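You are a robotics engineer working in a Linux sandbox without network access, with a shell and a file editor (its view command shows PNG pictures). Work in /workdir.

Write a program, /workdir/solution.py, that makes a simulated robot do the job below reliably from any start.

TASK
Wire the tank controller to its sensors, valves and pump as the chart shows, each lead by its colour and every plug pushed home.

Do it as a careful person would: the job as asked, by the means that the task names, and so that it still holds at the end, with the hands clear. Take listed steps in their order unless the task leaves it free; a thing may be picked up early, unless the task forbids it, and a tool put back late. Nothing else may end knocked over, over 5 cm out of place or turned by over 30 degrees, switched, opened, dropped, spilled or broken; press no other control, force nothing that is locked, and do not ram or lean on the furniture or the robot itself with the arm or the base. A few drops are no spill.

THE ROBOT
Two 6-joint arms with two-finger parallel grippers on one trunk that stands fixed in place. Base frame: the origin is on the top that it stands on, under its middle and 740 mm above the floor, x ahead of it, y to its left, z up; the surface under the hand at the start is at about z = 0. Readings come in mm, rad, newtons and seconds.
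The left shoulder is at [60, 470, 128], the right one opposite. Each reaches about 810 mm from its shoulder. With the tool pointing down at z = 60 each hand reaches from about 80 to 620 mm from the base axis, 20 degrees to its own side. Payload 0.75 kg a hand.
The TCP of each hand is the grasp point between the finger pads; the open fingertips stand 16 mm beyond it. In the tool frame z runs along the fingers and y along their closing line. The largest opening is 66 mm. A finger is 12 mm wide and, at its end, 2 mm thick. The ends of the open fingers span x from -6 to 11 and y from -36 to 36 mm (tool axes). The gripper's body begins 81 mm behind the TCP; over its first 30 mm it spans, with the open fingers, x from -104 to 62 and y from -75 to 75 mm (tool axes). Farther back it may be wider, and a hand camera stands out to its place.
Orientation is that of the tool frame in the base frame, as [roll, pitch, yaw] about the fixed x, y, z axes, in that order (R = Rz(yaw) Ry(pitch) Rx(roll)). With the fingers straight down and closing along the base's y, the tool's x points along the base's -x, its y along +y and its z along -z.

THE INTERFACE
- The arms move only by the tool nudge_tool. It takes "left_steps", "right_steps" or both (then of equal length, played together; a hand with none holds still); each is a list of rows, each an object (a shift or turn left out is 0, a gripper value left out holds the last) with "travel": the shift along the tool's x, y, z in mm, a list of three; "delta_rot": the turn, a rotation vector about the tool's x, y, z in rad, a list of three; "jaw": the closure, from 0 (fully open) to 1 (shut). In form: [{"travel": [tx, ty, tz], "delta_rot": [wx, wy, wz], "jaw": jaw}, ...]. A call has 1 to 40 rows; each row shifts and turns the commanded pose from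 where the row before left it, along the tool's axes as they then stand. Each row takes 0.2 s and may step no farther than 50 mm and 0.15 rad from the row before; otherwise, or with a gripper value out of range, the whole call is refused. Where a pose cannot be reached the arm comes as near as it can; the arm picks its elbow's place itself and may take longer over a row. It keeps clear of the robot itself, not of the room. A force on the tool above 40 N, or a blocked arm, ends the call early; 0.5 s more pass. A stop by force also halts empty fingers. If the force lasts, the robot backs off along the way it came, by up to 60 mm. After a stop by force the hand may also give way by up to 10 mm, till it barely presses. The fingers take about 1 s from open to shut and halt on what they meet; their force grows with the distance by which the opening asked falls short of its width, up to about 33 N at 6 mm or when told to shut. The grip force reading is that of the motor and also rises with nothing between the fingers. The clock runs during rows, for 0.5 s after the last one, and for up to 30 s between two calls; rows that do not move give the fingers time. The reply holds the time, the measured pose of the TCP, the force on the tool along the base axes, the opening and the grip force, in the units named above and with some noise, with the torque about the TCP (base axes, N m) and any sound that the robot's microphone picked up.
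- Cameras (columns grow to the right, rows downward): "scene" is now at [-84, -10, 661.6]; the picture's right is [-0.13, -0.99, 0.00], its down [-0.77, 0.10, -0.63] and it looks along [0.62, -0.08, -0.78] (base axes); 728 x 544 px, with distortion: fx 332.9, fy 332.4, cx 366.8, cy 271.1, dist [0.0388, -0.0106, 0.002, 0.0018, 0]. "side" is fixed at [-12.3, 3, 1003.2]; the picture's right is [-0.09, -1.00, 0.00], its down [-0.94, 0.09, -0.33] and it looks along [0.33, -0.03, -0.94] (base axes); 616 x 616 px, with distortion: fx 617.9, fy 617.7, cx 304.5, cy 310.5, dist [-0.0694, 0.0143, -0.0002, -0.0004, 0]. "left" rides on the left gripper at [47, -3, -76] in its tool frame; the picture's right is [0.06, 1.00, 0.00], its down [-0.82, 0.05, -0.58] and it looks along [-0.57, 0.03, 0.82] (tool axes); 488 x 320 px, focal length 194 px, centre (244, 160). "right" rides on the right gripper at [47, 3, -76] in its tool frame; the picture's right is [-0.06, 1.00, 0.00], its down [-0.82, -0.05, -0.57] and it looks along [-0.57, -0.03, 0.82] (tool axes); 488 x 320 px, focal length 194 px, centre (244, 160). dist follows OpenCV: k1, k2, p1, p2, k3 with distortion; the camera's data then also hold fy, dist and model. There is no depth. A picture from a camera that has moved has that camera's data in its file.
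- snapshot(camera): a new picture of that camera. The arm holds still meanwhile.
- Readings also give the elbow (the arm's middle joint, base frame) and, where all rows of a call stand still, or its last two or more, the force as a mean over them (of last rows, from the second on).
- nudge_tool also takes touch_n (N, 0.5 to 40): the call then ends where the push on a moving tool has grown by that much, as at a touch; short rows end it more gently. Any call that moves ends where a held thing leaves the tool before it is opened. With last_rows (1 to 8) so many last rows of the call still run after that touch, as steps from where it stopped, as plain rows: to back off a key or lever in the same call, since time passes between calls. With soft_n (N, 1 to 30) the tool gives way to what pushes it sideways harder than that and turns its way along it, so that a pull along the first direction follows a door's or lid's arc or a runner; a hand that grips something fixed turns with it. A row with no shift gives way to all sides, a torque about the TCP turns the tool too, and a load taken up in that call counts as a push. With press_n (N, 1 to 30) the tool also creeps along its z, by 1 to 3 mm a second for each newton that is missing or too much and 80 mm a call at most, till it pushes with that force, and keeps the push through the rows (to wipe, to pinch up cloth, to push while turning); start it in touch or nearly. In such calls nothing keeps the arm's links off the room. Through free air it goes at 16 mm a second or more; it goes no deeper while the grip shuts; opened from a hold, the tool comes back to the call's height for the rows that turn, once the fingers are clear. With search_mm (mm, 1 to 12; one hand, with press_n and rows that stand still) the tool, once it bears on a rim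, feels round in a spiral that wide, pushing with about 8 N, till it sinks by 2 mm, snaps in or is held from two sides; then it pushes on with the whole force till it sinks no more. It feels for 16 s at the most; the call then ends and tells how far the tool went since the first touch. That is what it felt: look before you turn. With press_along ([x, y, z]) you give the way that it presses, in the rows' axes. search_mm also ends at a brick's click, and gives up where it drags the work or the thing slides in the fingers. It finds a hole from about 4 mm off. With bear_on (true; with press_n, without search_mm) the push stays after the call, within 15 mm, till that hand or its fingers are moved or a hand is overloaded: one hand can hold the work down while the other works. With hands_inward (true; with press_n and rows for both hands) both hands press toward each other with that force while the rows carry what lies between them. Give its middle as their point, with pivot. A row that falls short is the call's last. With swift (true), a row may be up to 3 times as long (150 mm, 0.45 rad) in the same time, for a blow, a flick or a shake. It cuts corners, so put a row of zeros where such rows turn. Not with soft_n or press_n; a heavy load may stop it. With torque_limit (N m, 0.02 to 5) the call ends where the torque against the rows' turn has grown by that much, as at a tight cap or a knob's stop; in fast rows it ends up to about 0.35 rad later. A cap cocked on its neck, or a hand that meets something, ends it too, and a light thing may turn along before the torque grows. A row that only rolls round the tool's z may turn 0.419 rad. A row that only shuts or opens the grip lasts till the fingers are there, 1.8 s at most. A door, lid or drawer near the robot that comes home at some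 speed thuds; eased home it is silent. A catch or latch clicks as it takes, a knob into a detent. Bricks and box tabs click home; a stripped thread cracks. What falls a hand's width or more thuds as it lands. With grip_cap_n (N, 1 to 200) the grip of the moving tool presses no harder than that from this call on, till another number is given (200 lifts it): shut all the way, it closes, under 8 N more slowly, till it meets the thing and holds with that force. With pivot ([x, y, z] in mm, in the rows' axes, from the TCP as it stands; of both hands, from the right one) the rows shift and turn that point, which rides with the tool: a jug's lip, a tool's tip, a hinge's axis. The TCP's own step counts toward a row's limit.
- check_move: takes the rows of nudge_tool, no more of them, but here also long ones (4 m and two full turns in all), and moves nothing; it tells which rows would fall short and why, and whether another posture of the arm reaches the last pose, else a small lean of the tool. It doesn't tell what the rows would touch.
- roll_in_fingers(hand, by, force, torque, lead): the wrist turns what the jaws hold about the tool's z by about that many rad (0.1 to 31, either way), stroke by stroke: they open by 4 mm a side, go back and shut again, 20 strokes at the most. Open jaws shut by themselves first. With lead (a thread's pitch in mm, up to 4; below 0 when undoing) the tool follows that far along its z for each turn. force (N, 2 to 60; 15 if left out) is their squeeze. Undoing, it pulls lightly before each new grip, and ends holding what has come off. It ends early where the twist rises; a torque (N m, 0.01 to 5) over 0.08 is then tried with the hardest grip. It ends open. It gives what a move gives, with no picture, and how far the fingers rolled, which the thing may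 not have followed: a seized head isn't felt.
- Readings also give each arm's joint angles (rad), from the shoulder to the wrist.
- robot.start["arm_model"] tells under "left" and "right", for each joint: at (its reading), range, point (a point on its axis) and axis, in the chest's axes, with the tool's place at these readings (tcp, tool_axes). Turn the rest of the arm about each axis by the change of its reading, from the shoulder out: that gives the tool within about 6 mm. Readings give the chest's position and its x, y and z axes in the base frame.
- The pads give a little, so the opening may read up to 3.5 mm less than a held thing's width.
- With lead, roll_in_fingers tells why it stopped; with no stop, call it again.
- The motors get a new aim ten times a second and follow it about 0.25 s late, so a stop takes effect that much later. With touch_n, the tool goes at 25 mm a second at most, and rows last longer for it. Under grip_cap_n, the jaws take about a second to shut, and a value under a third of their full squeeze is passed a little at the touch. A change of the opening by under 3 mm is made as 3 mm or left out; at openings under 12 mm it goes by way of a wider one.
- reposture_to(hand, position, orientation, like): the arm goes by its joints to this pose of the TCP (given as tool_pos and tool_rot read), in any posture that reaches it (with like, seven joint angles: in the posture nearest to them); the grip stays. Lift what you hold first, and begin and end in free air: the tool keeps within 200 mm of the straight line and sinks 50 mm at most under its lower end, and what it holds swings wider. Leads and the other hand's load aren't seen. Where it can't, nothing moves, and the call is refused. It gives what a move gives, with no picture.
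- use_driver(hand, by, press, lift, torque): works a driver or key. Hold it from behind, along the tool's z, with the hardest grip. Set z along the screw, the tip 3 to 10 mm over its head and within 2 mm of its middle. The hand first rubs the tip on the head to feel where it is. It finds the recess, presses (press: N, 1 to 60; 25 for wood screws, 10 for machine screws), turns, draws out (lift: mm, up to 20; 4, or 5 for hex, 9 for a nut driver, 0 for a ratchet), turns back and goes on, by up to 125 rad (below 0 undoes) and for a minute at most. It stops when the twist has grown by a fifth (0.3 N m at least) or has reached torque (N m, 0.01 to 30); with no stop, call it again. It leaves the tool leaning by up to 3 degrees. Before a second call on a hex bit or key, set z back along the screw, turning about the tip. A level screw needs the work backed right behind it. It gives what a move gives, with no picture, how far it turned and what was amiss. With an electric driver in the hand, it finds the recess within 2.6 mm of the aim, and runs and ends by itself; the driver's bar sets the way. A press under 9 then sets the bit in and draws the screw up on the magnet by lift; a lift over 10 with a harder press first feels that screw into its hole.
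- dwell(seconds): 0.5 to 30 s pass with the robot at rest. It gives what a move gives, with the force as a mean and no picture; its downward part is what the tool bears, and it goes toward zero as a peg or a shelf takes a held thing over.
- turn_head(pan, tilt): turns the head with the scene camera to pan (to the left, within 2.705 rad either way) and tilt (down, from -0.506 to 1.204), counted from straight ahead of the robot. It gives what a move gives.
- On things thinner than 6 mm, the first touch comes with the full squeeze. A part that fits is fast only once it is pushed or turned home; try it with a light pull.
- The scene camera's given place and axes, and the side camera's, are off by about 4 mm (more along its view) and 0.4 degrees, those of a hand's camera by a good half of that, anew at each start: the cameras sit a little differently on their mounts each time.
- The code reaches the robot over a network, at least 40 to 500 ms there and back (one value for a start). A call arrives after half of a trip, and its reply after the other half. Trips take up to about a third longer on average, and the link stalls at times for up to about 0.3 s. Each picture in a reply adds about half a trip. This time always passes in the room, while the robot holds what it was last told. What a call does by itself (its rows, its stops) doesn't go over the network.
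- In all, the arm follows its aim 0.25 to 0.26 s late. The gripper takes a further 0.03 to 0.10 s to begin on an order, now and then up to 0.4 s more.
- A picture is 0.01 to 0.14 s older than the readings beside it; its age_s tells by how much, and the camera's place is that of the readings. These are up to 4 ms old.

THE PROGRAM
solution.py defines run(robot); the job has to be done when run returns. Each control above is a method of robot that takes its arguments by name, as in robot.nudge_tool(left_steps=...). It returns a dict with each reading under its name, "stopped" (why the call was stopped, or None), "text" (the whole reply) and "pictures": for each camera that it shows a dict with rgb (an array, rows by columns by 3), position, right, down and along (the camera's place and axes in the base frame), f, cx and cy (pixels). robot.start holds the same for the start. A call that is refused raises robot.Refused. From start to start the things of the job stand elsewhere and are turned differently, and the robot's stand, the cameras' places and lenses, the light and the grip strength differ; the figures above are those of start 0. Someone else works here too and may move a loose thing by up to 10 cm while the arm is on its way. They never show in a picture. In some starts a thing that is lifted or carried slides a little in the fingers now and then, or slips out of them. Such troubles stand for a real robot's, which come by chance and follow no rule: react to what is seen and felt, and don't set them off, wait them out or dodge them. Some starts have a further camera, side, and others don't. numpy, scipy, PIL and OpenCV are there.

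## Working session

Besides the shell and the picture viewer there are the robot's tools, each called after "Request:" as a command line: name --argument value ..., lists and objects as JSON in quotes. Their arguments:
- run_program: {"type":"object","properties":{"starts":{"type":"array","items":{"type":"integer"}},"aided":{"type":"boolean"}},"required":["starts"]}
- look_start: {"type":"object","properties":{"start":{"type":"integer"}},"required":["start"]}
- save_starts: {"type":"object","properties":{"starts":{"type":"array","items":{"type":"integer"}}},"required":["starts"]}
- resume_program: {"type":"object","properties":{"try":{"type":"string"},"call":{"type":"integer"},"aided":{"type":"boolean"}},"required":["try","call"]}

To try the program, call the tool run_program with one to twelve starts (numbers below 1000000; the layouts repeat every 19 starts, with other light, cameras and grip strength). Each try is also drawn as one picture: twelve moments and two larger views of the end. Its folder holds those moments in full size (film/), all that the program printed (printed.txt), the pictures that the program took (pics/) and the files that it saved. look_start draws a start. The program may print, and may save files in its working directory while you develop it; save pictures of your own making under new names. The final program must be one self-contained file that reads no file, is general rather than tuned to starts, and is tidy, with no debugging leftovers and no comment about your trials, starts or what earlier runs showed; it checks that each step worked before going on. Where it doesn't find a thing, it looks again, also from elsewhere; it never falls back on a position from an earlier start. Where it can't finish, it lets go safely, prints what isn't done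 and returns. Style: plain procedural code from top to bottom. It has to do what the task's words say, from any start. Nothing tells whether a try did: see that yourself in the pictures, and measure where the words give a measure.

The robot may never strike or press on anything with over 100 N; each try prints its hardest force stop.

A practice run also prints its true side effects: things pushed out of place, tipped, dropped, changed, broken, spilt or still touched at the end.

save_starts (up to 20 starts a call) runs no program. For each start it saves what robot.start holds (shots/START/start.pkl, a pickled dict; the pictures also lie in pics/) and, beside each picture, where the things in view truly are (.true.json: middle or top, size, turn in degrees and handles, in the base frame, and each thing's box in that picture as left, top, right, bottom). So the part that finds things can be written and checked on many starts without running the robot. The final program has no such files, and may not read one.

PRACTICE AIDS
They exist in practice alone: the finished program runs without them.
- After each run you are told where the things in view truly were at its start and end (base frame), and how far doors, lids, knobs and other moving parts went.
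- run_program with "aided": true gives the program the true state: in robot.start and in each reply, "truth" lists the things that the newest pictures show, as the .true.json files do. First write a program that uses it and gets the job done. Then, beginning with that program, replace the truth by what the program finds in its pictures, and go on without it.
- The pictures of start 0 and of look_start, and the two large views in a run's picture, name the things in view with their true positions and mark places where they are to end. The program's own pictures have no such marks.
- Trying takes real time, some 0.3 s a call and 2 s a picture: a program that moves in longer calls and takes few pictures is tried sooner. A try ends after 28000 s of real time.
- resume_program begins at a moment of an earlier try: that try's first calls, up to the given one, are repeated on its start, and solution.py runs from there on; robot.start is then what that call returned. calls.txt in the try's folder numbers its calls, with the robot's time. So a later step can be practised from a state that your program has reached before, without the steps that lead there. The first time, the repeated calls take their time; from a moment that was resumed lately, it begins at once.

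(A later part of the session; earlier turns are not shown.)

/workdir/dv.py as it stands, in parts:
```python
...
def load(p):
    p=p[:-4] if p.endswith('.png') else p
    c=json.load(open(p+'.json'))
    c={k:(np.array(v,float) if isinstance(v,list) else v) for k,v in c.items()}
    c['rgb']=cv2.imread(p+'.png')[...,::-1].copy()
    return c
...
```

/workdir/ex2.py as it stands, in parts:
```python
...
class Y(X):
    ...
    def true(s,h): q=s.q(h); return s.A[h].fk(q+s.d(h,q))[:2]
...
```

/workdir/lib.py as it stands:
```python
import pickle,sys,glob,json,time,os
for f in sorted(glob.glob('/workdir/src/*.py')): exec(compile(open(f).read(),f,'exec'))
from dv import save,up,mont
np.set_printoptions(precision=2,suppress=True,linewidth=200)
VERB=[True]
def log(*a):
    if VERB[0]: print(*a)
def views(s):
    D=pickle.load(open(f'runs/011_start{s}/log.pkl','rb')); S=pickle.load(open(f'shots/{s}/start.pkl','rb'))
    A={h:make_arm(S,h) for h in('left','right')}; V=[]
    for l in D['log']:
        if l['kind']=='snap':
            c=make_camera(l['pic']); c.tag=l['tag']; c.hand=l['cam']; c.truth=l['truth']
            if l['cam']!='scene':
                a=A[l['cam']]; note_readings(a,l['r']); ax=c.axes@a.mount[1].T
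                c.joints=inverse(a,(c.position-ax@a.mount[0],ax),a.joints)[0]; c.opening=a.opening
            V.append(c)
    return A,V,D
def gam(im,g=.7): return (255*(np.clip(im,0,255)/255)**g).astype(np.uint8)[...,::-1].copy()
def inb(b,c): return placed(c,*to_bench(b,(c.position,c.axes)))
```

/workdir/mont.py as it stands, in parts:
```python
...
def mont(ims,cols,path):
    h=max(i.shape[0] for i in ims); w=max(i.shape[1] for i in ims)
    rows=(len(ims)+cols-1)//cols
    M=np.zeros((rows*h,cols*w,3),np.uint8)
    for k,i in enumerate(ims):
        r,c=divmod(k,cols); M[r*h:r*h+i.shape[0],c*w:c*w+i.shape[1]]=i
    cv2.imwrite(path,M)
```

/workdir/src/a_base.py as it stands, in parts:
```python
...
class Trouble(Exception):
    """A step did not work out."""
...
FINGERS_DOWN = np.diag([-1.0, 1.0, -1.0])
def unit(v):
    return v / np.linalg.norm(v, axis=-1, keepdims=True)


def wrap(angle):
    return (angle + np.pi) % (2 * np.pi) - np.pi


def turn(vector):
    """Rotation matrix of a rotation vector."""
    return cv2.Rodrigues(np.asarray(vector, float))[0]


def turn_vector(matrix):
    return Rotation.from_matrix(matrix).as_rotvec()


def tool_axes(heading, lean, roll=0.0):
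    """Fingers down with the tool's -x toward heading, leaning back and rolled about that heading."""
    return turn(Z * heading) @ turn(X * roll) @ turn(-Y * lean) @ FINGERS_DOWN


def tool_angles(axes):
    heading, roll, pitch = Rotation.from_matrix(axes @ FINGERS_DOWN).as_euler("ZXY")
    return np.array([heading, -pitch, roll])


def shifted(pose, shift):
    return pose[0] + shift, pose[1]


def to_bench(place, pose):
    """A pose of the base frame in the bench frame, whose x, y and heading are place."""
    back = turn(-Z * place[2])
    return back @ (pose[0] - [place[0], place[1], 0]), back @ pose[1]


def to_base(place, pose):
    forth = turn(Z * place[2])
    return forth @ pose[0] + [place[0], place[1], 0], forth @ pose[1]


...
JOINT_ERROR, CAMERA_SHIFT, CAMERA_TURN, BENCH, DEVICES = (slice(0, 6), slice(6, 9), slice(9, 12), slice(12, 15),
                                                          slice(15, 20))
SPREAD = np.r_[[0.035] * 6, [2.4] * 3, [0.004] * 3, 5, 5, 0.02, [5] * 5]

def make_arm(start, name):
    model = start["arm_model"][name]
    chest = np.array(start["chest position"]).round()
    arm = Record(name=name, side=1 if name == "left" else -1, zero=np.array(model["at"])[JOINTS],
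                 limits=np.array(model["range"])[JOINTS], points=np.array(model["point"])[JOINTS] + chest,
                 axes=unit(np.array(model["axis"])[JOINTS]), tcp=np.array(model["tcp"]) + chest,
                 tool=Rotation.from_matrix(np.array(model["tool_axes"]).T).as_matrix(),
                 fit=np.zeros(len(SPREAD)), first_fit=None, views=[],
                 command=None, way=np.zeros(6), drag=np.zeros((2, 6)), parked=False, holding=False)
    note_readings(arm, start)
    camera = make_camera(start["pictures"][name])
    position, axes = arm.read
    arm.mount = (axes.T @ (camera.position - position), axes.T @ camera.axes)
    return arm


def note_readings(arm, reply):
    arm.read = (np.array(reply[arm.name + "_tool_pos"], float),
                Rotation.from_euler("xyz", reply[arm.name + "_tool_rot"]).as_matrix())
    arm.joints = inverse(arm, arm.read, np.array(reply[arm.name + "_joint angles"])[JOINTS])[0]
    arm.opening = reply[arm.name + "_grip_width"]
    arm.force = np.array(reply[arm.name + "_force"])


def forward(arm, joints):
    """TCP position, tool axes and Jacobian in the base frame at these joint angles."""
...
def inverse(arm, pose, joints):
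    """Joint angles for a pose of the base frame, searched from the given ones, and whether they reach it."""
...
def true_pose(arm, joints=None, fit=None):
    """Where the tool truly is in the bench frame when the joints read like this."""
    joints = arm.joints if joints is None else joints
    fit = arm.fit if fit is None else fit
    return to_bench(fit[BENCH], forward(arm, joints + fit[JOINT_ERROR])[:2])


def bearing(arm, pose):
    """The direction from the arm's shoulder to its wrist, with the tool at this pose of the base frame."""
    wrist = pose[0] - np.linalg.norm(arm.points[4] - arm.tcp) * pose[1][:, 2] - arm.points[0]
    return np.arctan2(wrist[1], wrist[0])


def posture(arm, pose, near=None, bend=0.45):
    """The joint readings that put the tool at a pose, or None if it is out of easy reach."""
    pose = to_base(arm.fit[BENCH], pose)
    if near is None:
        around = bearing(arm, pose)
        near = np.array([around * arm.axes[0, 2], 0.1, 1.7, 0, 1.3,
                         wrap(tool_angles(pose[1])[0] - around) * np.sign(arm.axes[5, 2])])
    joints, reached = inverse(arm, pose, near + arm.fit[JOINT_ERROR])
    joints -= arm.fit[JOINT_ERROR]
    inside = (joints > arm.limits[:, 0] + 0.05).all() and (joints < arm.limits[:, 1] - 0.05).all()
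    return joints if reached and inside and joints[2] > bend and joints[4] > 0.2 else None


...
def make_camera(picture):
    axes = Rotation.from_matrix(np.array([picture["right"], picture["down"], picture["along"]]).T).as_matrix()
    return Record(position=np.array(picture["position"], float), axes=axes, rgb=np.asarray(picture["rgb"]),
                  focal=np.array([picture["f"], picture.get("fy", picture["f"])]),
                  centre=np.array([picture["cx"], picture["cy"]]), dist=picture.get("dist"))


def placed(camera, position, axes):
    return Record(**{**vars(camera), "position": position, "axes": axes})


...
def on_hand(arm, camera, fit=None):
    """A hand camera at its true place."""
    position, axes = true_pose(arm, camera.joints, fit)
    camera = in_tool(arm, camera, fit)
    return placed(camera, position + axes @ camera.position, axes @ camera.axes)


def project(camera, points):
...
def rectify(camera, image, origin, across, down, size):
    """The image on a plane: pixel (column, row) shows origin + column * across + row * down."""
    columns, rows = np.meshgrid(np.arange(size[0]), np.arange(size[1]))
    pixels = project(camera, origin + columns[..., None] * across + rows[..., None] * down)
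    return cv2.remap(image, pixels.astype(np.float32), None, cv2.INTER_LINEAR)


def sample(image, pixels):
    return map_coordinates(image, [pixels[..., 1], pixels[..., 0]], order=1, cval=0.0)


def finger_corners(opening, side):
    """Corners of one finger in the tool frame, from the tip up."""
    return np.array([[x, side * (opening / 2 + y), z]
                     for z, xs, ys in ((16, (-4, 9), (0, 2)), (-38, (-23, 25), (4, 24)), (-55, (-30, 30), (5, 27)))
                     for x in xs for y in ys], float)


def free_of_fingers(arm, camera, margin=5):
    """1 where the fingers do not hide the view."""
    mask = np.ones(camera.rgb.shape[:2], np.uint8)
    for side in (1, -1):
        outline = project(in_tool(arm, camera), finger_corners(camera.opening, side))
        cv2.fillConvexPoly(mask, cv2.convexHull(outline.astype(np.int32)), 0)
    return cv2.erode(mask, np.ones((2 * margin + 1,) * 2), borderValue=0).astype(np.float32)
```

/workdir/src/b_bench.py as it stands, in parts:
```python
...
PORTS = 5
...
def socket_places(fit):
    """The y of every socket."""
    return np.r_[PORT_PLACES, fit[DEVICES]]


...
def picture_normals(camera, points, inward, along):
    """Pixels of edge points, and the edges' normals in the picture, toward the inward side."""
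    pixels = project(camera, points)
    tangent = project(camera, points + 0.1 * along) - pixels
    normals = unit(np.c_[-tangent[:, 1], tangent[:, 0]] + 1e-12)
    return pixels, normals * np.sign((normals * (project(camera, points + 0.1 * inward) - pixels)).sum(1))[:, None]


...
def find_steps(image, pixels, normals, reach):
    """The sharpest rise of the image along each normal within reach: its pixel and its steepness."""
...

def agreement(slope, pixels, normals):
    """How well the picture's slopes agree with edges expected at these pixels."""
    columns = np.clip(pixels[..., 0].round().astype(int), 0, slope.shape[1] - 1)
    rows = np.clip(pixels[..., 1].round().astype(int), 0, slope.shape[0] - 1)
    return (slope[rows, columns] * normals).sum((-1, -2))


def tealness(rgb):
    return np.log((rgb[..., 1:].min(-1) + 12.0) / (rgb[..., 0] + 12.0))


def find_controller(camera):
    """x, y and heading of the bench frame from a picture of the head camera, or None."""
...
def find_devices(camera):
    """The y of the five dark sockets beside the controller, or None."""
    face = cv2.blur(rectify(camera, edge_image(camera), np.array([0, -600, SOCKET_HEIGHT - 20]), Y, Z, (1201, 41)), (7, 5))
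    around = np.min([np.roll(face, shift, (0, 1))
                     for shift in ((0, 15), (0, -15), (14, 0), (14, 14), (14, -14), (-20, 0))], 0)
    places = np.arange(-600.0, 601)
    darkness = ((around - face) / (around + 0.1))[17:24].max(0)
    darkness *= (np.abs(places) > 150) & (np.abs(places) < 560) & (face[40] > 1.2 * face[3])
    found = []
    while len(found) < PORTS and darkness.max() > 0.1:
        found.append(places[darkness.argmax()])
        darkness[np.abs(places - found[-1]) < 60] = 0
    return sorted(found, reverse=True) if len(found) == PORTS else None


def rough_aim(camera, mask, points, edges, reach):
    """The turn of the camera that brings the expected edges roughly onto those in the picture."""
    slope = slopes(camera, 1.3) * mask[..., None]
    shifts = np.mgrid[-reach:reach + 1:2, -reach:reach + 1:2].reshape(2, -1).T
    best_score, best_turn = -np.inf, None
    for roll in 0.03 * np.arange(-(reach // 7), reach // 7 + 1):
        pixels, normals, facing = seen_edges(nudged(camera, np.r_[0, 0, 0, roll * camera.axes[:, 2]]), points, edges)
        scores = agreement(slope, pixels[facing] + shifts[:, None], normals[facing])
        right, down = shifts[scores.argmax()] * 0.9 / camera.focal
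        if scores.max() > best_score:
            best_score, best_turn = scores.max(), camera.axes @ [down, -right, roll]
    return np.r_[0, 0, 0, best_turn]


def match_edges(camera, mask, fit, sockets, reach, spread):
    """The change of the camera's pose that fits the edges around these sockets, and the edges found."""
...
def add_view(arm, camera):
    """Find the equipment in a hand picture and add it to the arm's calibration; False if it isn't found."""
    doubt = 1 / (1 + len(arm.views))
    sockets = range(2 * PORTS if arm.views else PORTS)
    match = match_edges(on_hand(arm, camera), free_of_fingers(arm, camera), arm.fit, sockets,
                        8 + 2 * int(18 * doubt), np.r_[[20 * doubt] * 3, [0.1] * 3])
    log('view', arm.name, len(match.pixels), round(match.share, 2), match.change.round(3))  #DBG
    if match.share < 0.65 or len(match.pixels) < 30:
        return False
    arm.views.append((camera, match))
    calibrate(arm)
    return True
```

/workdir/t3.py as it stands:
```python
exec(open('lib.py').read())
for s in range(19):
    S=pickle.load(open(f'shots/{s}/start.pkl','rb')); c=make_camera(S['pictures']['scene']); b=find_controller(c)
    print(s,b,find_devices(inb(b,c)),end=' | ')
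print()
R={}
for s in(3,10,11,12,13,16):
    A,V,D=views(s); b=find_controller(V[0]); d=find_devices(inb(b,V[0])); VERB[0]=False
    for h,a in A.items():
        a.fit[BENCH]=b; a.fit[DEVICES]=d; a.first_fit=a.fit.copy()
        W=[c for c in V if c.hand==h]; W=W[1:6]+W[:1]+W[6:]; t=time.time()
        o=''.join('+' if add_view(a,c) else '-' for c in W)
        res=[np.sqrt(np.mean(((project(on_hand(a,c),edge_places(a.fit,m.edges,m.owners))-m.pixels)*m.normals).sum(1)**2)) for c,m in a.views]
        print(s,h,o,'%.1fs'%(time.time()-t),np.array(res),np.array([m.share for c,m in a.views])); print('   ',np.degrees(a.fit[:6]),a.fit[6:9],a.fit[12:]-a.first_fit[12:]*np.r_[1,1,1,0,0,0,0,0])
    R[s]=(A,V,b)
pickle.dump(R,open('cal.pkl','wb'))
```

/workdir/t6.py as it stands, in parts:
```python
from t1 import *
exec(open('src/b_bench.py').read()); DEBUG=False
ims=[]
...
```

View /workdir/v/a.png

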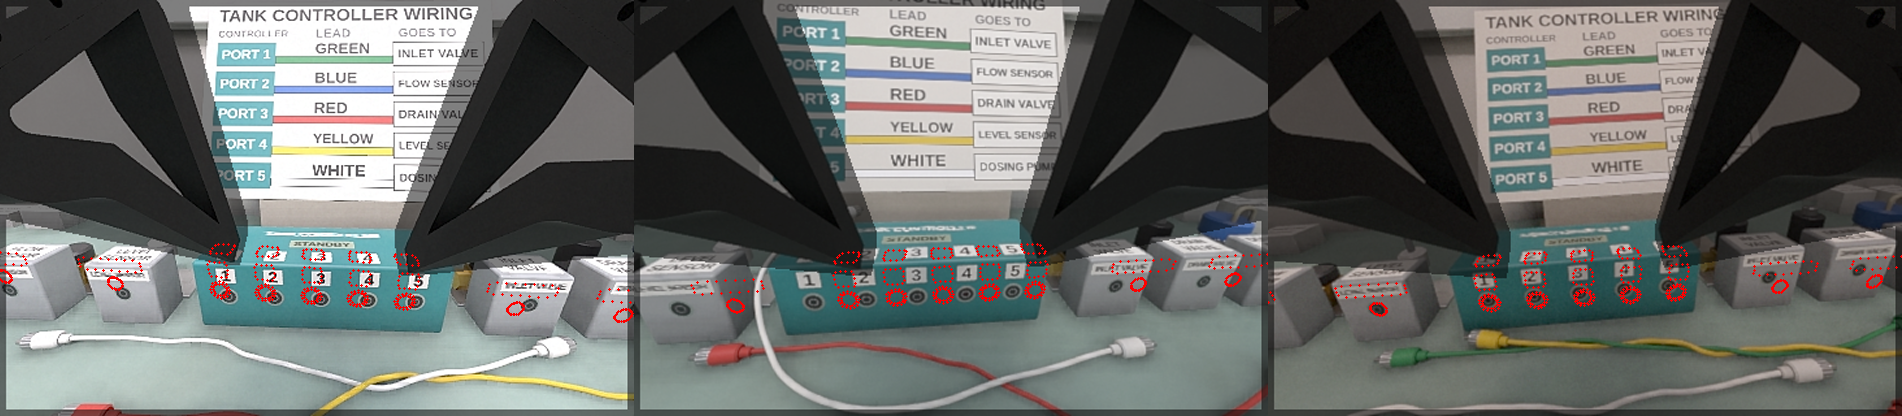

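```bash
cd /workdir; python3 - <<'E'
import re
p='src/b_bench.py'; s=open(p).read()
s=s.replace('''def agreement(slope, pixels, normals):
    """How well the picture's slopes agree with edges expected at these pixels."""
    columns = np.clip(pixels[..., 0].round().astype(int), 0, slope.shape[1] - 1)
    rows = np.clip(pixels[..., 1].round().astype(int), 0, slope.shape[0] - 1)
    return (slope[rows, columns] * normals).sum((-1, -2))
''','''def nearest(image, pixels):
    columns = np.clip(pixels[..., 0].round().astype(int), 0, image.shape[1] - 1)
    return image[np.clip(pixels[..., 1].round().astype(int), 0, image.shape[0] - 1), columns]


def agreement(slope, pixels, normals):
    """How well the picture's slopes agree with edges expected at these pixels."""
    return (nearest(slope, pixels) * normals).sum((-1, -2))
''')
s=s.replace('''        scores = agreement(slope, pixels[facing] + shifts[:, None], normals[facing])
''','''        trials = pixels[facing] + shifts[:, None]
        scores = agreement(slope, trials, normals[facing]) / (nearest(mask, trials).sum(1) + 30)
''')
s=s.replace('''    sockets = range(2 * PORTS if arm.views else PORTS)
    match = match_edges(on_hand(arm, camera), free_of_fingers(arm, camera), arm.fit, sockets,
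''','''    match = match_edges(on_hand(arm, camera), free_of_fingers(arm, camera), arm.fit, range(2 * PORTS),
''')
s=s.replace("match.share < 0.65","match.share < 0.8")
open(p,'w').write(s)
E
python3 t3.py 2>&1 | tail -24 | grep -v '^  '; cat > t4.py <<'E'
exec(open('lib.py').read())
S=pickle.load(open(f'shots/13/start.pkl','rb')); c=make_camera(S['pictures']['scene']); b=find_controller(c); c=inb(b,c)
A,V,D=views(13); c2=inb(find_controller(V[0]),V[0])
mont([gam(rectify(k,k.rgb,np.array([0,600,90.]),-Y,-Z,(1200,100))) for k in(c,c2)],1,'v/a.png')
E
python3 t4.py
```

```text
3 left ++++++++--- 1.4s [0.22 0.26 0.26 0.23 0.23 0.19 0.29 0.21] [1.   1.   1.   1.   1.   0.99 1.   1.  ]
3 right +++++++++--++ 1.7s [0.18 0.23 0.28 0.27 0.22 0.26 0.27 0.6  0.36 0.24 0.24] [1.   0.99 1.   1.   1.   0.99 1.   1.   1.   1.   1.  ]
10 left ++++++++--- 1.3s [0.22 0.22 0.2  0.14 0.23 0.25 0.15 0.15] [1.   1.   1.   1.   1.   0.99 1.   1.  ]
10 right +++++++++--++ 1.7s [0.73 0.32 0.32 0.31 0.3  0.3  0.13 0.15 0.25 0.48 0.22] [1.   1.   1.   1.   1.   0.99 1.   1.   1.   1.   1.  ]
11 left ++++++++--- 1.2s [0.26 0.24 0.27 0.28 0.27 0.27 0.18 0.18] [1. 1. 1. 1. 1. 1. 1. 1.]
11 right -++++++++--++ 1.8s [0.19 0.25 0.27 0.4  0.27 0.14 0.14 0.22 0.27 0.31] [0.98 1.   1.   1.   1.   1.   1.   1.   1.   1.  ]
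12 left ++++++++--- 1.2s [0.32 0.22 0.29 0.28 0.21 0.21 0.21 0.24] [1.   0.98 1.   1.   1.   1.   1.   1.  ]
12 right +++++++++--++ 1.5s [0.24 0.23 0.2  0.13 0.22 0.24 0.18 0.12 0.13 0.18 0.17] [0.98 1.   1.   1.   1.   0.97 1.   1.   1.   1.   1.  ]
13 left ++++++++--- 1.2s [0.46 0.22 0.27 0.22 0.2  0.23 0.15 0.15] [0.86 0.99 1.   1.   1.   0.87 1.   1.  ]
13 right +++++++++--++ 1.5s [0.35 0.33 0.32 0.32 0.33 0.37 0.16 0.16 0.15 0.28 0.25] [0.83 0.99 1.   1.   0.98 0.94 1.   1.   1.   1.   1.  ]
16 left ++++++++--- 1.3s [0.27 0.23 0.24 0.3  0.26 0.26 0.14 0.23] [0.99 1.   1.   1.   1.   0.98 1.   1.  ]
16 right +++++++++--++ 1.7s [0.23 0.19 0.21 0.17 0.19 0.18 0.22 0.18 0.23 0.17 0.22] [0.88 1.   1.   1.   1.   0.93 1.   1.   1.   1.   1.  ]
```

View /workdir/v/a.png

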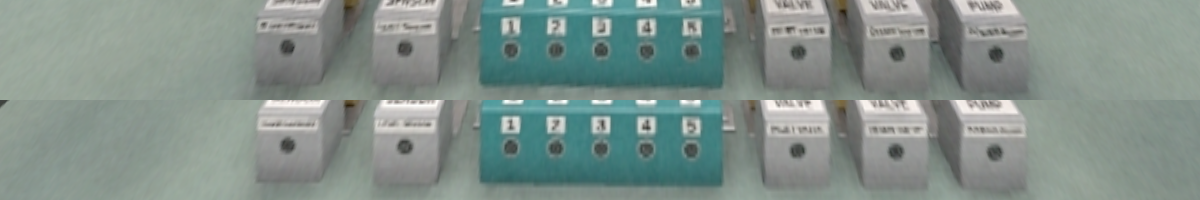

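```bash
cd /workdir; sed -i 's/face\[40\] > 1.2 \* face\[3\]/face[40] > 1.05 * face[3]/' src/b_bench.py; cat > t5.py <<'E'
exec(open('lib.py').read())
from collections import defaultdict
R=defaultdict(list); M=[]
for s in range(19):
    S=pickle.load(open(f'shots/{s}/start.pkl','rb')); c=make_camera(S['pictures']['scene']); b=find_controller(c)
    if find_devices(inb(b,c)) is None: print('no devices',s)
    for cam in('scene','left','right'):
        c=make_camera(S['pictures'][cam]); T=json.load(open(f'shots/{s}/pics/000_{cam}.true.json'))['things']
        top=rectify(c,c.rgb,np.array([b[0]-20,300,0.]),-3*Y,-3*X,(200,70)).reshape(-1,3); top=top[top.min(1)>25]
        mat=np.median(top,0); M.append(np.log(mat+8)-np.log(mat+8).mean())
        L=np.log((cv2.blur(c.rgb,(3,3))+8.)/(mat+8))
        for t in T:
            if 'plug' in t['name']:
                n=t['name'].split()[0]; p=project(c,np.array(t['centre'],float)).round().astype(int); r=6 if cam=='scene' else 14
                if p.min()<r or p[0]>c.rgb.shape[1]-r or p[1]>c.rgb.shape[0]-r: continue
                P=L[p[1]-r:p[1]+r+1,p[0]-r:p[0]+r+1].reshape(-1,3)
                d=dict(red=[1,-.6,-.4],green=[-.7,1,-.3],blue=[-.7,-.3,1],yellow=[.6,.4,-1],white=[1,1,1])[n]
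                v=P[np.argsort(P@d)[-20:]].mean(0); R[n,cam=='scene'].append(np.r_[v-v.mean(),v.mean()])
for k in sorted(R): print(k,len(R[k]),np.median(R[k],0),np.percentile(R[k],10,0),np.percentile(R[k],90,0))
print(np.median(M,0),np.std(M,0))
E
python3 t5.py
```

```text
('blue', False) 8 [-0.49 -0.07  0.56 -0.52] [-0.51 -0.08  0.41 -0.72] [-0.34 -0.06  0.58 -0.32]
('blue', True) 38 [-0.4  -0.09  0.49 -0.31] [-0.44 -0.1   0.45 -0.41] [-0.35 -0.08  0.53 -0.26]
('green', False) 35 [-0.28  0.34 -0.06 -0.6 ] [-0.32  0.21 -0.07 -0.79] [-0.15  0.37 -0.04 -0.39]
('green', True) 38 [-0.23  0.28 -0.06 -0.5 ] [-0.25  0.24 -0.06 -0.64] [-0.19  0.31 -0.04 -0.41]
('red', False) 39 [ 0.79 -0.39 -0.39 -0.55] [ 0.69 -0.42 -0.43 -0.75] [ 0.86 -0.34 -0.34 -0.44]
('red', True) 38 [ 0.7  -0.35 -0.34 -0.44] [ 0.63 -0.38 -0.38 -0.52] [ 0.76 -0.33 -0.3  -0.35]
('white', False) 49 [ 0.08 -0.06 -0.01  0.48] [ 0.07 -0.07 -0.02  0.36] [ 0.09 -0.06 -0.01  0.57]
('white', True) 38 [ 0.08 -0.06 -0.01  0.43] [ 0.07 -0.07 -0.02  0.35] [ 0.08 -0.06 -0.01  0.52]
('yellow', False) 18 [ 0.61  0.29 -0.9  -0.21] [ 0.51  0.13 -0.95 -0.48] [ 0.67  0.32 -0.61 -0.06]
('yellow', True) 38 [ 0.52  0.21 -0.73 -0.01] [ 0.45  0.18 -0.82 -0.19] [ 0.56  0.25 -0.64  0.07]
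[nan nan nan] [nan nan nan]
numpy/_core/fromnumeric.py:3860: RuntimeWarning: Mean of empty slice.
  return _methods._mean(a, axis=axis, dtype=dtype,
numpy/_core/_methods.py:136: RuntimeWarning: invalid value encountered in divide
  ret = um.true_divide(
```

```bash
cd /workdir; cat > src/c_leads.py <<'E'


# ---------------------------------------------------------------- seeing the leads
# A plug is the middle of its barrel and the direction of its pin; its parts are measured from there.

BARREL_END, BARREL_RADIUS = 11.0, 7.5
BOOT_END, BOOT_RADIUS = -20.5, 4.0
COLLAR_END, COLLAR_RADIUS = 20.0, 7.0
PIN_END = 28.5

# Logarithm of red, green and blue against the mat, less its mean.
TINTS = {"red": [0.75, -0.38, -0.37], "green": [-0.25, 0.31, -0.06], "blue": [-0.44, -0.08, 0.52],
         "yellow": [0.56, 0.25, -0.81], "white": [0.08, -0.07, -0.01]}


def contrast(camera, mask, centre, size):
    """Logarithm of the picture over the colour of the mat around centre."""
    points = np.r_[min(centre[0], -size / 2), centre[1], 0] + size / 20 * np.mgrid[-20:21, -20:21, 0:1].reshape(3, -1).T
    pixels = project(camera, points[points[:, 0] < -10])
    seen = nearest(camera.rgb, pixels[sample(mask, pixels) > 0.99])
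    mat = np.median(seen if len(seen) > 20 else camera.rgb[mask > 0], axis=0)
    return np.log((camera.rgb + 8.0) / (mat + 8.0)).astype(np.float32)


def likeness(contrast, colour):
    """From 0 to 1, how much each pixel looks like a lead of this colour."""
    tint, brightness = np.array(TINTS[colour], np.float32), contrast.mean(-1)
    hue = contrast - brightness[..., None]
    if colour == "white":
        pale = np.clip(2 - np.linalg.norm(hue - tint, axis=-1) / 0.08, 0, 1)
        return np.clip((brightness - 0.06) / 0.27, 0, 1) * pale
    along = hue @ tint / (tint @ tint)
    aside = np.linalg.norm(hue - along[..., None] * tint, axis=-1) / np.linalg.norm(tint)
    return np.clip((along - 1.5 * aside) / 0.7, 0, 1)


def patch(along, across, weight):
    points = list(product(along, across))
    return [(u, v, weight / len(points)) for u, v in points]


# Where a plug shows its colour (weights above 0) and where it doesn't.
PLUG_PATTERN = np.array(patch((-9, -4.5, 0, 4.5, 9), (-5.5, 0, 5.5), 0.7) + patch((-14, -18), (-2, 2), 0.12)
                        + patch((-24, -28, -32, -36), (0,), 0.18) + patch((-8, 0, 8), (-12, 12), -0.35)
                        + patch((-17, -22, -27), (-7.5, 7.5), -0.35) + patch((15, 18), (-4, 0, 4), -0.12)
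                        + patch((24, 30, 36), (-3, 0, 3), -0.25))


def best_plug(camera, image, around, reach, step, headings):
    """The level plug near a point that fits the colour image best."""
    count = int(reach / step)
    centres = around + step * np.mgrid[-count:count + 1, -count:count + 1, 0:1].reshape(3, -1).T
    pattern = np.array([np.c_[PLUG_PATTERN[:, :2], np.zeros(len(PLUG_PATTERN))] @ turn(Z * h).T for h in headings])
    scores = sample(image, project(camera, centres[:, None, None] + pattern)) @ PLUG_PATTERN[:, 2]
    place, heading = np.unravel_index(scores.argmax(), scores.shape)
    return Record(centre=centres[place], axis=turn(Z * headings[heading]) @ X, score=scores.max())


def heading_of(plug):
    return np.arctan2(plug.axis[1], plug.axis[0])


def find_plugs(camera, image, low, high, height, count=4):
    """Plugs lying at this height between two corners, the clearest first."""
    size = ((np.array(high) - low) / 2).astype(int)
    origin = np.r_[low, height]
    top = rectify(camera, image, origin, 2 * X, 2 * Y, size)
    thick = cv2.GaussianBlur(top, (0, 0), 2.2) - 0.7 * cv2.GaussianBlur(top, (0, 0), 7)
    plugs = []
    while len(plugs) < count and thick.max() > 0.22:
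        row, column = np.unravel_index(thick.argmax(), thick.shape)
        cv2.circle(thick, (int(column), int(row)), 9, 0, -1)
        plug = best_plug(camera, image, origin + [2 * column, 2 * row, 0], 7.5, 2.5, np.radians(np.arange(0, 360, 12)))
        plugs.append(best_plug(camera, image, plug.centre, 2, 1, heading_of(plug) + np.radians(np.arange(-9, 10, 3))))
    plugs.sort(key=lambda plug: -plug.score)
    return [plug for k, plug in enumerate(plugs)
            if all(np.linalg.norm(plug.centre - other.centre) > 14 for other in plugs[:k])]
E
cat > t5.py <<'E'
exec(open('lib.py').read())
def tplugs(T,b,n):
    out=[]
    for t in T:
        if t['name']==n+' plug': out.append(to_bench(b,(np.array(t['centre'],float),np.eye(3)))[0])
    return out
ims=[]
for s in(3,10,11,12,13,16):
    A,V,D=views(s); b=find_controller(V[0]); c=inb(b,V[0]); m=np.ones(c.rgb.shape[:2],np.float32)
    C=contrast(c,m,np.array([-150,0,0]),250); t=time.time()
    for n in TINTS:
        L=likeness(C,n); P=find_plugs(c,L,(-380,-620),(-2,620),7.5); T=tplugs(V[0].truth,b,n)
        print(s,n,' '.join('%.2f(%d;%d)'%(p.score,min(np.linalg.norm((p.centre+4.5*p.axis-q)[:2]) for q in T),np.degrees(heading_of(p))) for p in P),end=' | ')
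        if s in(12,3) and n in('white','green'): ims.append((255*rectify(c,L,np.array([100,620,7.]),-1.5*Y,-1.5*X,(800,290))).astype(np.uint8)[...,None].repeat(3,2))
    print('%.1f'%(time.time()-t))
mont(ims,2,'v/a.png')
E
python3 t5.py
```

```text
3 red 0.88(4;-75) 0.86(4;90) | 3 green 0.90(6;-81) 0.88(4;84) | 3 blue 0.93(5;84) 0.87(6;-96) | 3 yellow 0.84(0;129) 0.76(6;-96) | 3 white 0.85(3;-75) 0.83(6;96) 0.16(94;36) | 0.3
10 red 0.93(2;90) 0.92(1;-87) | 10 green 0.88(3;87) 0.83(4;-90) 0.41(84;-96) | 10 blue 0.86(2;96) 0.78(4;-96) 0.44(56;-72) | 10 yellow 0.88(1;84) 0.88(3;-92) | 10 white 0.89(1;-87) 0.88(3;93) 0.27(119;-63) | 0.2
11 red 0.86(5;-75) 0.77(2;93) | 11 green 0.90(1;87) 0.83(6;-96) 0.36(234;81) | 11 blue 0.93(5;-84) 0.90(1;93) | 11 yellow 0.84(5;-87) 0.81(1;90) | 11 white 0.86(3;-84) 0.18(87;-3) 0.14(265;-78) | 0.2
12 red 0.80(8;93) 0.75(4;-81) | 12 green 0.72(5;-78) 0.66(10;87) | 12 blue 0.86(4;-90) 0.85(9;90) | 12 yellow 0.70(3;-87) 0.60(10;72) 0.37(220;93) | 12 white 0.86(8;-87) 0.83(8;90) 0.48(246;-81) | 0.3
13 red 0.90(11;-102) 0.86(5;87) | 13 green 0.94(4;87) 0.92(13;-87) | 13 blue 0.95(3;90) 0.85(11;-84) | 13 yellow 0.86(4;96) 0.85(15;-84) | 13 white 0.90(5;87) 0.80(10;-90) 0.41(96;-84) | 0.2
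16 red 0.88(8;-87) 0.82(6;90) | 16 green 0.92(6;84) 0.89(8;-96) | 16 blue 0.94(9;-92) 0.93(7;87) | 16 yellow 0.86(8;-84) 0.81(6;54) | 16 white 0.92(7;93) 0.92(6;-87) 0.17(120;0) | 0.2
```

View /workdir/v/a.png

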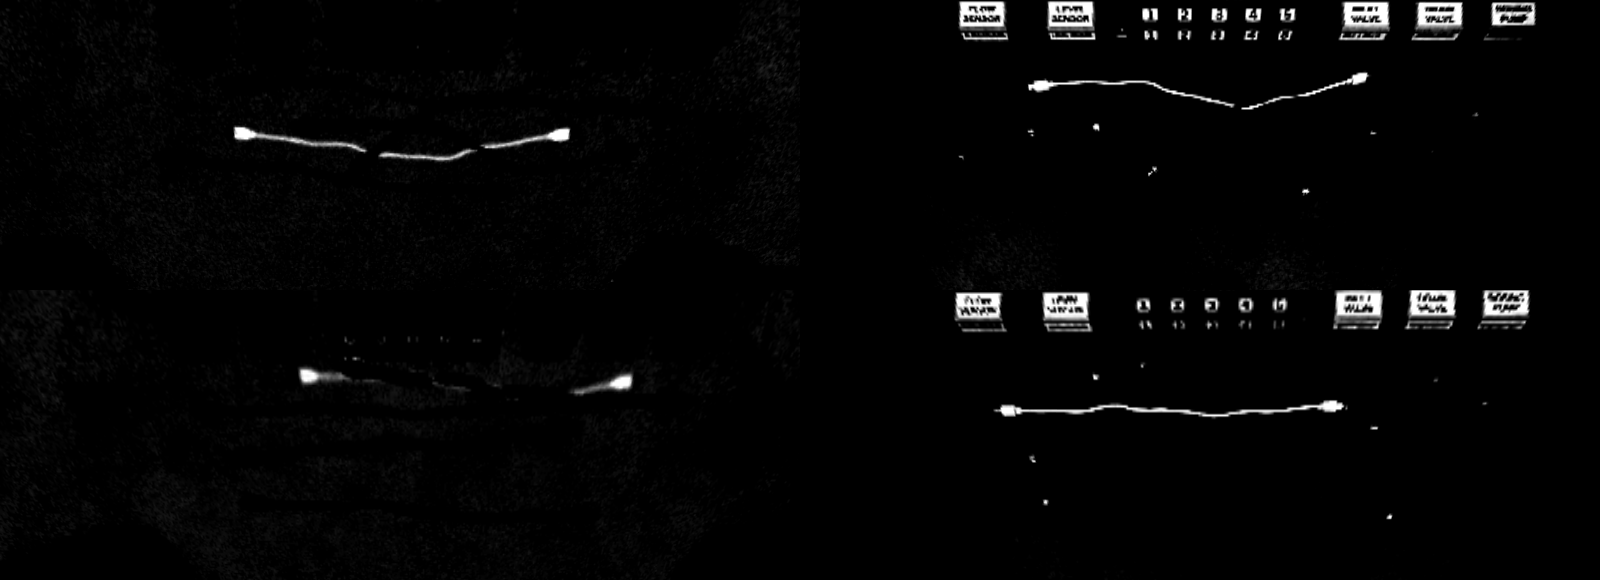

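```bash
cd /workdir; cat >> src/c_leads.py <<'E'


def changed(plug, change):
    return Record(centre=plug.centre + change[:3], axis=turn(change[3:]) @ plug.axis)


def outline_spots(camera, plug):
    """Spots on the outline of a plug's coloured part: place along it, radius, angle from the camera's side, and
    whether it is a rim facing forward (1) or backward (-1) or a flank (0)."""
    behind = (camera.position - plug.centre) @ plug.axis < -BARREL_END
    spots = [(u, BARREL_RADIUS, a, 0) for u in np.linspace(-9, 9, 6) for a in (-90, 90)]
    spots += [(u, BOOT_RADIUS, a, 0) for u in (-19, -17) for a in (-90, 90)]
    spots += [(BARREL_END, BARREL_RADIUS, a, 1) for a in np.linspace(-55, 55, 9)]
    spots += [(-BARREL_END, BARREL_RADIUS, side * a, -1) for a in ((112, 122, 132) if behind else (42, 50, 58))
              for side in (-1, 1)]
    return np.array(spots)


def outline(camera, plug, spots):
    """Points of the outline in space, with the directions into the plug and along the outline."""
    along, radius, angle, rim = spots.T[..., None]
    sight = camera.position - plug.centre
    sight -= (sight @ plug.axis) * plug.axis
    angle = np.where(rim == 0, np.sign(angle) * np.arccos(radius / np.linalg.norm(sight)), np.radians(angle))
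    outward = np.cos(angle) * unit(sight) + np.sin(angle) * np.cross(plug.axis, unit(sight))
    return (plug.centre + along * plug.axis + radius * outward, np.where(rim == 0, -outward, -rim * plug.axis),
            np.where(rim == 0, plug.axis, np.cross(plug.axis, outward)))


def fit_plug(camera, image, plug, spread, reaches=(4, 3, 2, 1.5)):
    """The plug moved onto its outline in the colour image; its score is the share of the outline found."""
    spots = outline_spots(camera, plug)
    image = cv2.GaussianBlur(image, (0, 0), 0.6)
    change = np.zeros(6)
    for reach in reaches:
        pixels, normals = picture_normals(camera, *outline(camera, changed(plug, change), spots))
        found, steepness = find_steps(image, pixels, normals, reach)
        good = steepness > 0.08

        def misfit(change):
            apart = project(camera, outline(camera, changed(plug, change), spots[good])[0]) - found[good]
            return np.r_[(apart * normals[good]).sum(1) / 0.5, change / spread]

        result = least_squares(misfit, change, loss="soft_l1", x_scale=spread, ftol=1e-4)
        change = result.x
    fitted = changed(plug, change)
    fitted.score = (np.abs(result.fun[:-6]) < 2).sum() / len(spots)
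    return fitted
E
cat > src/d_motion.py <<'E'


# ---------------------------------------------------------------- keeping clear of the equipment

def grid(xs, ys, zs, step=16):
    """Points that fill a box."""
    return np.array(list(product(*(np.linspace(a, b, int((b - a) / step) + 2) for a, b in (xs, ys, zs)))))


HAND_BODY = np.concatenate([grid((-27, 27), (-76, 76), (-111, -69)), grid((-116, -30), (-45, 45), (-140, -88)),
                            grid((30, 62), (-25, 25), (-100, -68))])


def hand_points(opening):
    """Points on the hand in the tool frame."""
    parts = [HAND_BODY]
    for side in (1, -1):
        tip, middle, root = finger_corners(opening, side).reshape(3, 4, 3)
        parts += [tip + share * (middle - tip) for share in np.linspace(0, 1, 7)] + [root]
    return np.concatenate(parts)


def equipment_boxes(arm):
    """Two corners each of the controller, the chart, the devices, their tall parts and the places of seated plugs."""
    boxes = [[(0, -125, 0), (90, 125, CONTROLLER_HEIGHT)], [(150, -300, 0), (320, 300, 400)]]
    for y in arm.fit[DEVICES]:
        boxes += [[(0, y - 33, 0), (44, y + 33, DEVICE_HEIGHT)], [(40, y - 30, 0), (115, y + 30, 135)]]
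    for y in socket_places(arm.fit)[sorted(arm.seated)]:
        boxes += [[(-42, y - 8, SOCKET_HEIGHT - 8), (0, y + 8, SOCKET_HEIGHT + 8)]]
    return np.array(boxes)


def clearance(arm, poses, points):
    """For each pose, the least distance of these points of the tool frame from the equipment."""
    boxes = equipment_boxes(arm)
    gaps = []
    for position, axes in poses:
        places = (position + points @ axes.T)[:, None]
        gaps.append(np.linalg.norm(places - np.clip(places, boxes[:, 0], boxes[:, 1]), axis=2).min())
    return np.array(gaps)


# ---------------------------------------------------------------- moving the arms
# A joint rests short of its command by its sag and its friction; commands are set ahead by as much.

FRICTION = np.array([2.7, 12.0, 6.0, 2.5, 2.5, 1.5]) * 1e-3
SAG_PER_MM = np.array([0, 4.0, 3.1, 0, 0, 0]) * 1e-5
STIFFNESS = np.array([75, 250, 250, 70, 135, 9]) * 1e3
WIDEST = 66.0


def lead_of(arm, joints, way):
    """How far the command must be ahead of joints that last moved this way."""
    _, axes, jacobian = forward(arm, joints)
    levers = jacobian[2] + np.cross(jacobian[3:].T, -150 * axes[:, 2])[:, 2]
    return SAG_PER_MM * levers + way * FRICTION + np.where(way > 0, *arm.drag)


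def send(job, arm, commands, opening=None, rest=0):
    """Command a series of joint angles and return the reply's text."""
    rows = []
    for joints in commands:
        (start, axes), goal = arm.command, forward(arm, joints)[:2]
        spin = turn_vector(axes.T @ goal[1])
        count = int(max(np.linalg.norm(goal[0] - start) / 49, np.linalg.norm(spin) / 0.148)) + 1
        for _ in range(count):
            rows.append({"travel": (axes.T @ (goal[0] - start) / count).tolist(), "delta_rot": (spin / count).tolist()})
            axes = axes @ turn(spin / count)
        arm.command = goal
    rows = (rows or [{}]) + [{}] * rest
    if opening is not None:
        rows[0] = {**rows[0], "jaw": 1 - opening / WIDEST}
    arm.parked, text = False, ""
    for first in range(0, len(rows), 40):
        reply = job.robot.nudge_tool(**{arm.name + "_steps": rows[first:first + 40]})
        note_readings(arm, reply)
        text += reply["text"]
        arm.stopped = reply["stopped"]
        if arm.stopped:
            log('STOPPED', arm.stopped)  #DBG
            arm.command = arm.read
            break
    return text


def follow(job, arm, path, opening=None, rest=0, free=True):
    """Move the joints along a path; in free air, learn from where they come to rest."""
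    commands, last, moved = [], arm.joints, np.zeros(6, bool)
    for joints in path:
        moving = np.abs(joints - last) > 8e-4
        arm.way = np.where(moving, np.sign(joints - last), arm.way)
        last, moved = np.where(moving, joints, last), moved | moving
        commands.append(joints + lead_of(arm, joints, arm.way))
    before = arm.joints  #DBG
    text = send(job, arm, commands, opening, rest)
    record('move', arm=arm.name, before=before, path=path, commands=commands, way=arm.way, drag=arm.drag.copy(), joints=arm.joints, free=free, rest=rest)  #DBG
    if free and arm.stopped:
        raise Trouble("the " + arm.name + " arm met something")
    if free:
        arm.drag += 0.5 * np.clip(path[-1] - arm.joints, -0.004, 0.004) * moved * np.array([arm.way > 0, arm.way < 0])
        arm.drag = np.clip(arm.drag, -0.012, 0.012)
    return text


def unwound(arm, pose):
    """Heading, lean and roll of a pose, with the heading within half a turn of the arm's bearing."""
    angles = tool_angles(pose[1])
    around = bearing(arm, to_base(arm.fit[BENCH], pose)) - arm.fit[BENCH][2]
    return np.r_[around + wrap(angles[0] - around), angles[1:]]


def line(arm, start, goal, step=28.0):
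    """Poses from start to goal, easing off at both ends."""
    first, last = unwound(arm, start), unwound(arm, goal)
    count = int(max(np.linalg.norm(goal[0] - start[0]) / step, np.abs(last - first).max() / 0.1) + 1.5)
    shares = (1 - np.cos(np.pi * np.arange(1, count + 1) / count)) / 2
    return [(start[0] + share * (goal[0] - start[0]), tool_axes(*(first + share * (last - first)))) for share in shares]


def route(arm, stops, step=28.0):
    """Poses on straight lines from the tool's pose through these stops."""
    return [pose for start, goal in zip([true_pose(arm)] + stops, stops) for pose in line(arm, start, goal, step)]


def trace(arm, poses):
    """The joint path through these poses, or None."""
    path = [arm.joints]
    for pose in poses:
        path.append(posture(arm, pose, path[-1], bend=0.2, tilt=0.05))
        if path[-1] is None or np.abs(path[-1] - path[-2]).max() > 0.6:
            return None
    return path[1:]


def move(job, arm, goal, step=28.0, **how):
    """Go straight to a pose."""
    path = trace(arm, route(arm, [goal], step))
    if path is None:
        raise Trouble("the " + arm.name + " arm cannot get there")
    return follow(job, arm, path, **how)


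def raised(pose, height):
    return shifted(pose, Z * max(height - pose[0][2], 0))


def travel(job, arm, goal, opening=None, height=95.0, rest=0):
    """Go to a pose over the leads and clear of the equipment."""
    start = true_pose(arm)
    points = hand_points(max(arm.opening, opening or 0))
    if arm.holding:
        points = np.r_[points, [arm.holding.centre + PIN_END * arm.holding.axis]]
    needed = min(14, clearance(arm, [start, goal], points).min() - 1)
    for extra, back in ((0, 0), (0, 50), (40, 0), (40, 50), (90, 0), (90, 90)):
        ends = [raised(pose, height + extra) for pose in (start, goal)]
        away = [shifted(pose, -X * np.clip(pose[0][0] + 50 + back, 0, back)) for pose in ends]
        stops = [start]
        for stop in (ends[0], away[0], away[1], ends[1], goal):
            if np.linalg.norm(stop[0] - stops[-1][0]) > 3 or stop is goal:
                stops.append(stop)
        poses = route(arm, stops[1:])
        path = trace(arm, poses) if clearance(arm, poses, points).min() >= needed else None
        if path is not None:
            return follow(job, arm, path, opening, rest)
    raise Trouble("the " + arm.name + " arm finds no clear way")


def settle(job, arm, goal, point, tolerance):
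    """Correct the tool until a point of its frame is within tolerance (along x, y, z) of where goal has it."""
    for _ in range(7):
        position, axes = true_pose(arm)
        error = position + axes @ point - goal[0] - goal[1] @ point
        log('  settle', error.round(1))  #DBG
        if np.linalg.norm(error / tolerance) < 1:
            break
        move(job, arm, goal)


def park(job, arm):
    """Take the arm out of the head camera's view; the last step also makes its commanded pose known exactly."""
    if arm.parked:
        return
    home = (arm.points[0] * [1, 1, 0] + [200, 0, 280], FINGERS_DOWN)
    if arm.command is not None:
        travel(job, arm, to_bench(arm.fit[BENCH], shifted(home, -15 * Z)), WIDEST, height=130)
    note_readings(arm, job.robot.reposture_to(hand=arm.name, position=home[0].tolist(), orientation=[np.pi, 0, np.pi]))
    arm.command, arm.parked = home, True


def hand_picture(job, arm):
    camera = make_camera(job.robot.snapshot(camera=arm.name)["pictures"][arm.name])
    axes = camera.axes @ arm.mount[1].T
    camera.joints = inverse(arm, (camera.position - axes @ arm.mount[0], axes), arm.joints)[0]
    camera.opening = arm.opening
    return camera


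def head_picture(job, pan=0.0, tilt=0.95):
    """A picture of the whole bench, with both arms out of the way."""
    for arm in job.arms:
        park(job, arm)
    if job.head != (pan, tilt):
        job.robot.turn_head(pan=pan, tilt=tilt)
        job.head = (pan, tilt)
    camera = make_camera(job.robot.snapshot(camera="scene")["pictures"]["scene"])
    return placed(camera, *to_bench(job.bench, (camera.position, camera.axes)))
E
python3 - <<'E'
p='/workdir/src/a_base.py'; s=open(p).read()
s=s.replace("def posture(arm, pose, near=None, bend=0.45):","def posture(arm, pose, near=None, bend=0.5, tilt=0.25):")
s=s.replace("joints[4] > 0.2 else","joints[4] > tilt else")
s=s.replace("def make_arm(start, name):","def make_arm(start, name, seated):")
s=s.replace("fit=np.zeros(len(SPREAD)), first_fit=None, views=[],","fit=np.zeros(len(SPREAD)), first_fit=None, views=[], seated=seated,")
s=s.replace("parked=False, holding=False)","parked=False, holding=None, stopped=None)")
open(p,'w').write(s)
p='/workdir/lib.py'; s=open(p).read()
s=s.replace("make_arm(S,h)","make_arm(S,h,{})").replace("def views(s):","def record(*a,**k): pass\ndef views(s):")
open(p,'w').write(s)
E
cat > src/e_survey.py <<'E'


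# ---------------------------------------------------------------- surveying the bench and reading the chart

HEAD_VIEWS = ((0.0, 0.95), (0.15, 0.8), (-0.15, 0.85), (0.0, 1.1))


def find_bench(job):
    """Set up the bench frame from a picture of the head camera."""
    for view in HEAD_VIEWS:
        camera = head_picture(job, *view)
        place = find_controller(camera)
        if place is not None:
            devices = find_devices(placed(camera, *to_bench(place, (camera.position, camera.axes))))
            if devices is not None:
                job.bench = place
                for arm in job.arms:
                    arm.fit[BENCH], arm.fit[DEVICES] = place, devices
                    arm.first_fit = arm.fit.copy()
                log('bench', place, np.array(devices))  #DBG
                return
    raise Trouble("the controller and its five devices were not found")


def view_pose(arm, target, distance, heading, lean, bias):
    """A pose near the wanted one from which the hand camera sees target, bias off the tool's z; or None."""
    points = hand_points(WIDEST)
    for less, aside, roll in sorted(product((0, 0.12, 0.24, -0.12), (0, 40, 80, 120), (0, 0.2)),
                                    key=lambda c: 3 * abs(c[0]) + c[1] / 100 + c[2]):
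        axes = tool_axes(heading, lean - less, -arm.side * roll)
        sight = distance * np.array([-np.sin(bias), 0, np.cos(bias)])
        pose = (target + arm.side * aside * Y - axes @ (arm.mount[0] + sight), axes)
        if pose[0][2] > 70 and clearance(arm, [pose], points)[0] > 25 and posture(arm, pose) is not None:
            return pose
    return None


def look_at(job, arm, y, distance, heading, lean, bias):
    """Add a view of the equipment at y to the arm's calibration; gives the picture if that worked."""
    pose = view_pose(arm, np.array([0, y, 50.0]), distance, heading, lean, bias)
    if pose is None:
        log('no view pose', arm.name, y, distance, heading, lean)  #DBG
        return None
    try:
        travel(job, arm, pose, WIDEST, rest=1)
    except Trouble:
        return None
    camera = hand_picture(job, arm)
    record('view', arm=arm.name, camera=camera)  #DBG
    return camera if add_view(arm, camera) else None


def name_picture(arm, camera, socket):
    """The name on a device's front, cut out tightly."""
    corner = np.array([0, socket_places(arm.fit)[socket] + 29.5, NAME_HEIGHT + 5])
    grey = rectify(on_hand(arm, camera), camera.rgb.mean(2), corner, -0.4 * Y, -0.4 * Z, (148, 26))
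    return (grey / np.percentile(grey, 90)).astype(np.float32)


def survey(job, arm):
    """Calibrate the arm on the controller, and take the names of the devices on its side."""
    side = arm.side
    for y, distance, heading, lean, bias in ((20, 210, 0, 0.6, 0.15), (20, 190, -0.6, 0.5, 0.3), (50, 190, 0.45, 0.5, 0.3),
                                             (46, 170, 0, 0.2, 0.6), (92, 150, 0, 0.4, 0.35)):
        look_at(job, arm, side * y, distance, side * heading, lean, bias)
    sockets = [socket for socket in range(PORTS, 2 * PORTS) if socket_places(arm.fit)[socket] * side > 0]
    for socket in sockets[::-side]:
        for distance, heading, lean in ((165, 0, 0.35), (180, 0.3, 0.3), (190, -0.3, 0.2)):
            camera = look_at(job, arm, socket_places(arm.fit)[socket], distance, heading, lean, 0.35)
            if camera is not None:
                job.names[socket] = name_picture(arm, camera, socket)
                break
        else:
            raise Trouble("a device's name could not be read")
    if len(arm.views) < 4:
        raise Trouble("the " + arm.name + " hand's camera did not find the equipment")
    log('fit', arm.name, np.degrees(arm.fit[:6]), arm.fit[6:9], arm.fit[12:])  #DBG
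    record('fit', arm=arm.name, fit=arm.fit.copy())  #DBG


def chart_rows(camera):
    """For each port from the top, the hue of its bar and a picture of its device's name; or None."""
    slope = np.array([0.26, 0, 0.966])
    chart = rectify(camera, camera.rgb, np.array([180, 400, 0]) + 450 * slope, -Y, -slope, (800, 400))
    teal = cv2.morphologyEx((tealness(chart) > 0.45).astype(np.uint8), cv2.MORPH_CLOSE, np.ones((1, 9)))
    _, _, boxes, _ = cv2.connectedComponentsWithStats(cv2.morphologyEx(teal, cv2.MORPH_OPEN, np.ones((19, 1))))
    cells = sorted(((y + h / 2, x + w / 2) for x, y, w, h, _ in boxes if 65 < w < 130 and 25 < h < 55))
    if len(cells) != PORTS:
        return None
    pitch = (cells[-1][0] - cells[0][0]) / (PORTS - 1)
    rows = []
    for y, x in cells:
        def part(left, right, top, bottom):
            return chart[int(y + top * pitch):int(y + bottom * pitch), int(x + left * pitch):int(x + right * pitch)]
        name = part(4.3, 7.9, -0.5, 0.5)
        tint = np.log((np.median(part(1.5, 4, 0.12, 0.24), (0, 1)) + 8) / (np.median(name, (0, 1)) + 8))
        rows.append((tint - tint.mean(), cv2.resize(name.mean(2).astype(np.float32), None, fx=60 / pitch, fy=60 / pitch)))
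    return rows


def resemblance(name, written):
    """How well a device's name matches the one written in a row of the chart."""
    name = cv2.GaussianBlur(name, (0, 0), 0.8)
    return max(cv2.matchTemplate(written, cv2.resize(name, None, fx=scale, fy=scale * stretch), cv2.TM_CCOEFF_NORMED).max()
               for scale in np.arange(0.92, 1.2, 0.015) for stretch in (0.9, 1.0, 1.1))


def read_chart(job):
    """The colour, port and device of every lead."""
    for view in HEAD_VIEWS:
        rows = chart_rows(head_picture(job, *view))
        if rows is None:
            continue
        tints = np.array(list(TINTS.values()))
        colours = linear_sum_assignment([np.linalg.norm(tints - tint, axis=1) for tint, _ in rows])[1]
        scores = np.array([[resemblance(job.names[PORTS + k], written) for k in range(PORTS)] for _, written in rows])
        devices = linear_sum_assignment(scores, maximize=True)[1]
        log('chart', colours, devices, '\n', scores)  #DBG
        if (scores.argmax(1) == devices).sum() >= PORTS - 1:
            return [Record(colour=list(TINTS)[colour], port=port, device=PORTS + int(device))
                    for port, (colour, device) in enumerate(zip(colours, devices))]
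    raise Trouble("the chart could not be read")
E
cat > t6.py <<'E'
exec(open('lib.py').read())
R=pickle.load(open('cal.pkl','rb')); ims=[]
for s,(A,V,b) in R.items():
    rows=chart_rows(inb(b,V[0])); names={}
    for h,a in A.items():
        for c,m in a.views:
            if c.tag=='dev':
                k=5+np.argmin(abs(a.fit[DEVICES]-on_hand(a,c).position[1])); names[k]=name_picture(a,c,k)
    tints=np.array(list(TINTS.values())); print(s,[list(TINTS)[i] for i in linear_sum_assignment([np.linalg.norm(tints - tint, axis=1) for tint, _ in rows])[1]],sorted(names))
    print(np.array([[resemblance(names[k],w) for k in(7,5,8,6,9)] for _,w in rows]).round(2).tolist().__repr__().replace('000000','')[:0],np.array([[resemblance(names[k],w) for k in(7,5,8,6,9)] for _,w in rows]).ravel())
    for (_,w),k in zip(rows,(7,5,8,6,9)):
        im=np.zeros((90,220),np.uint8); w=w[:62,:220]; im[:w.shape[0],:w.shape[1]]=np.clip(w/w.max()*255,0,255); im[63:89,30:178]=np.clip(names[k]*220,0,255); ims.append(im[...,None].repeat(3,2))
mont(ims,5,'v/a.png')
E
python3 t6.py
```

```text
Traceback (most recent call last):
  File "/workdir/t6.py", line 9, in <module>
    tints=np.array(list(TINTS.values())); print(s,[list(TINTS)[i] for i in linear_sum_assignment([np.linalg.norm(tints - tint, axis=1) for tint, _ in rows])[1]],sorted(names))
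                                                                                                                                                      ^^^^
TypeError: 'NoneType' object is not iterable
```

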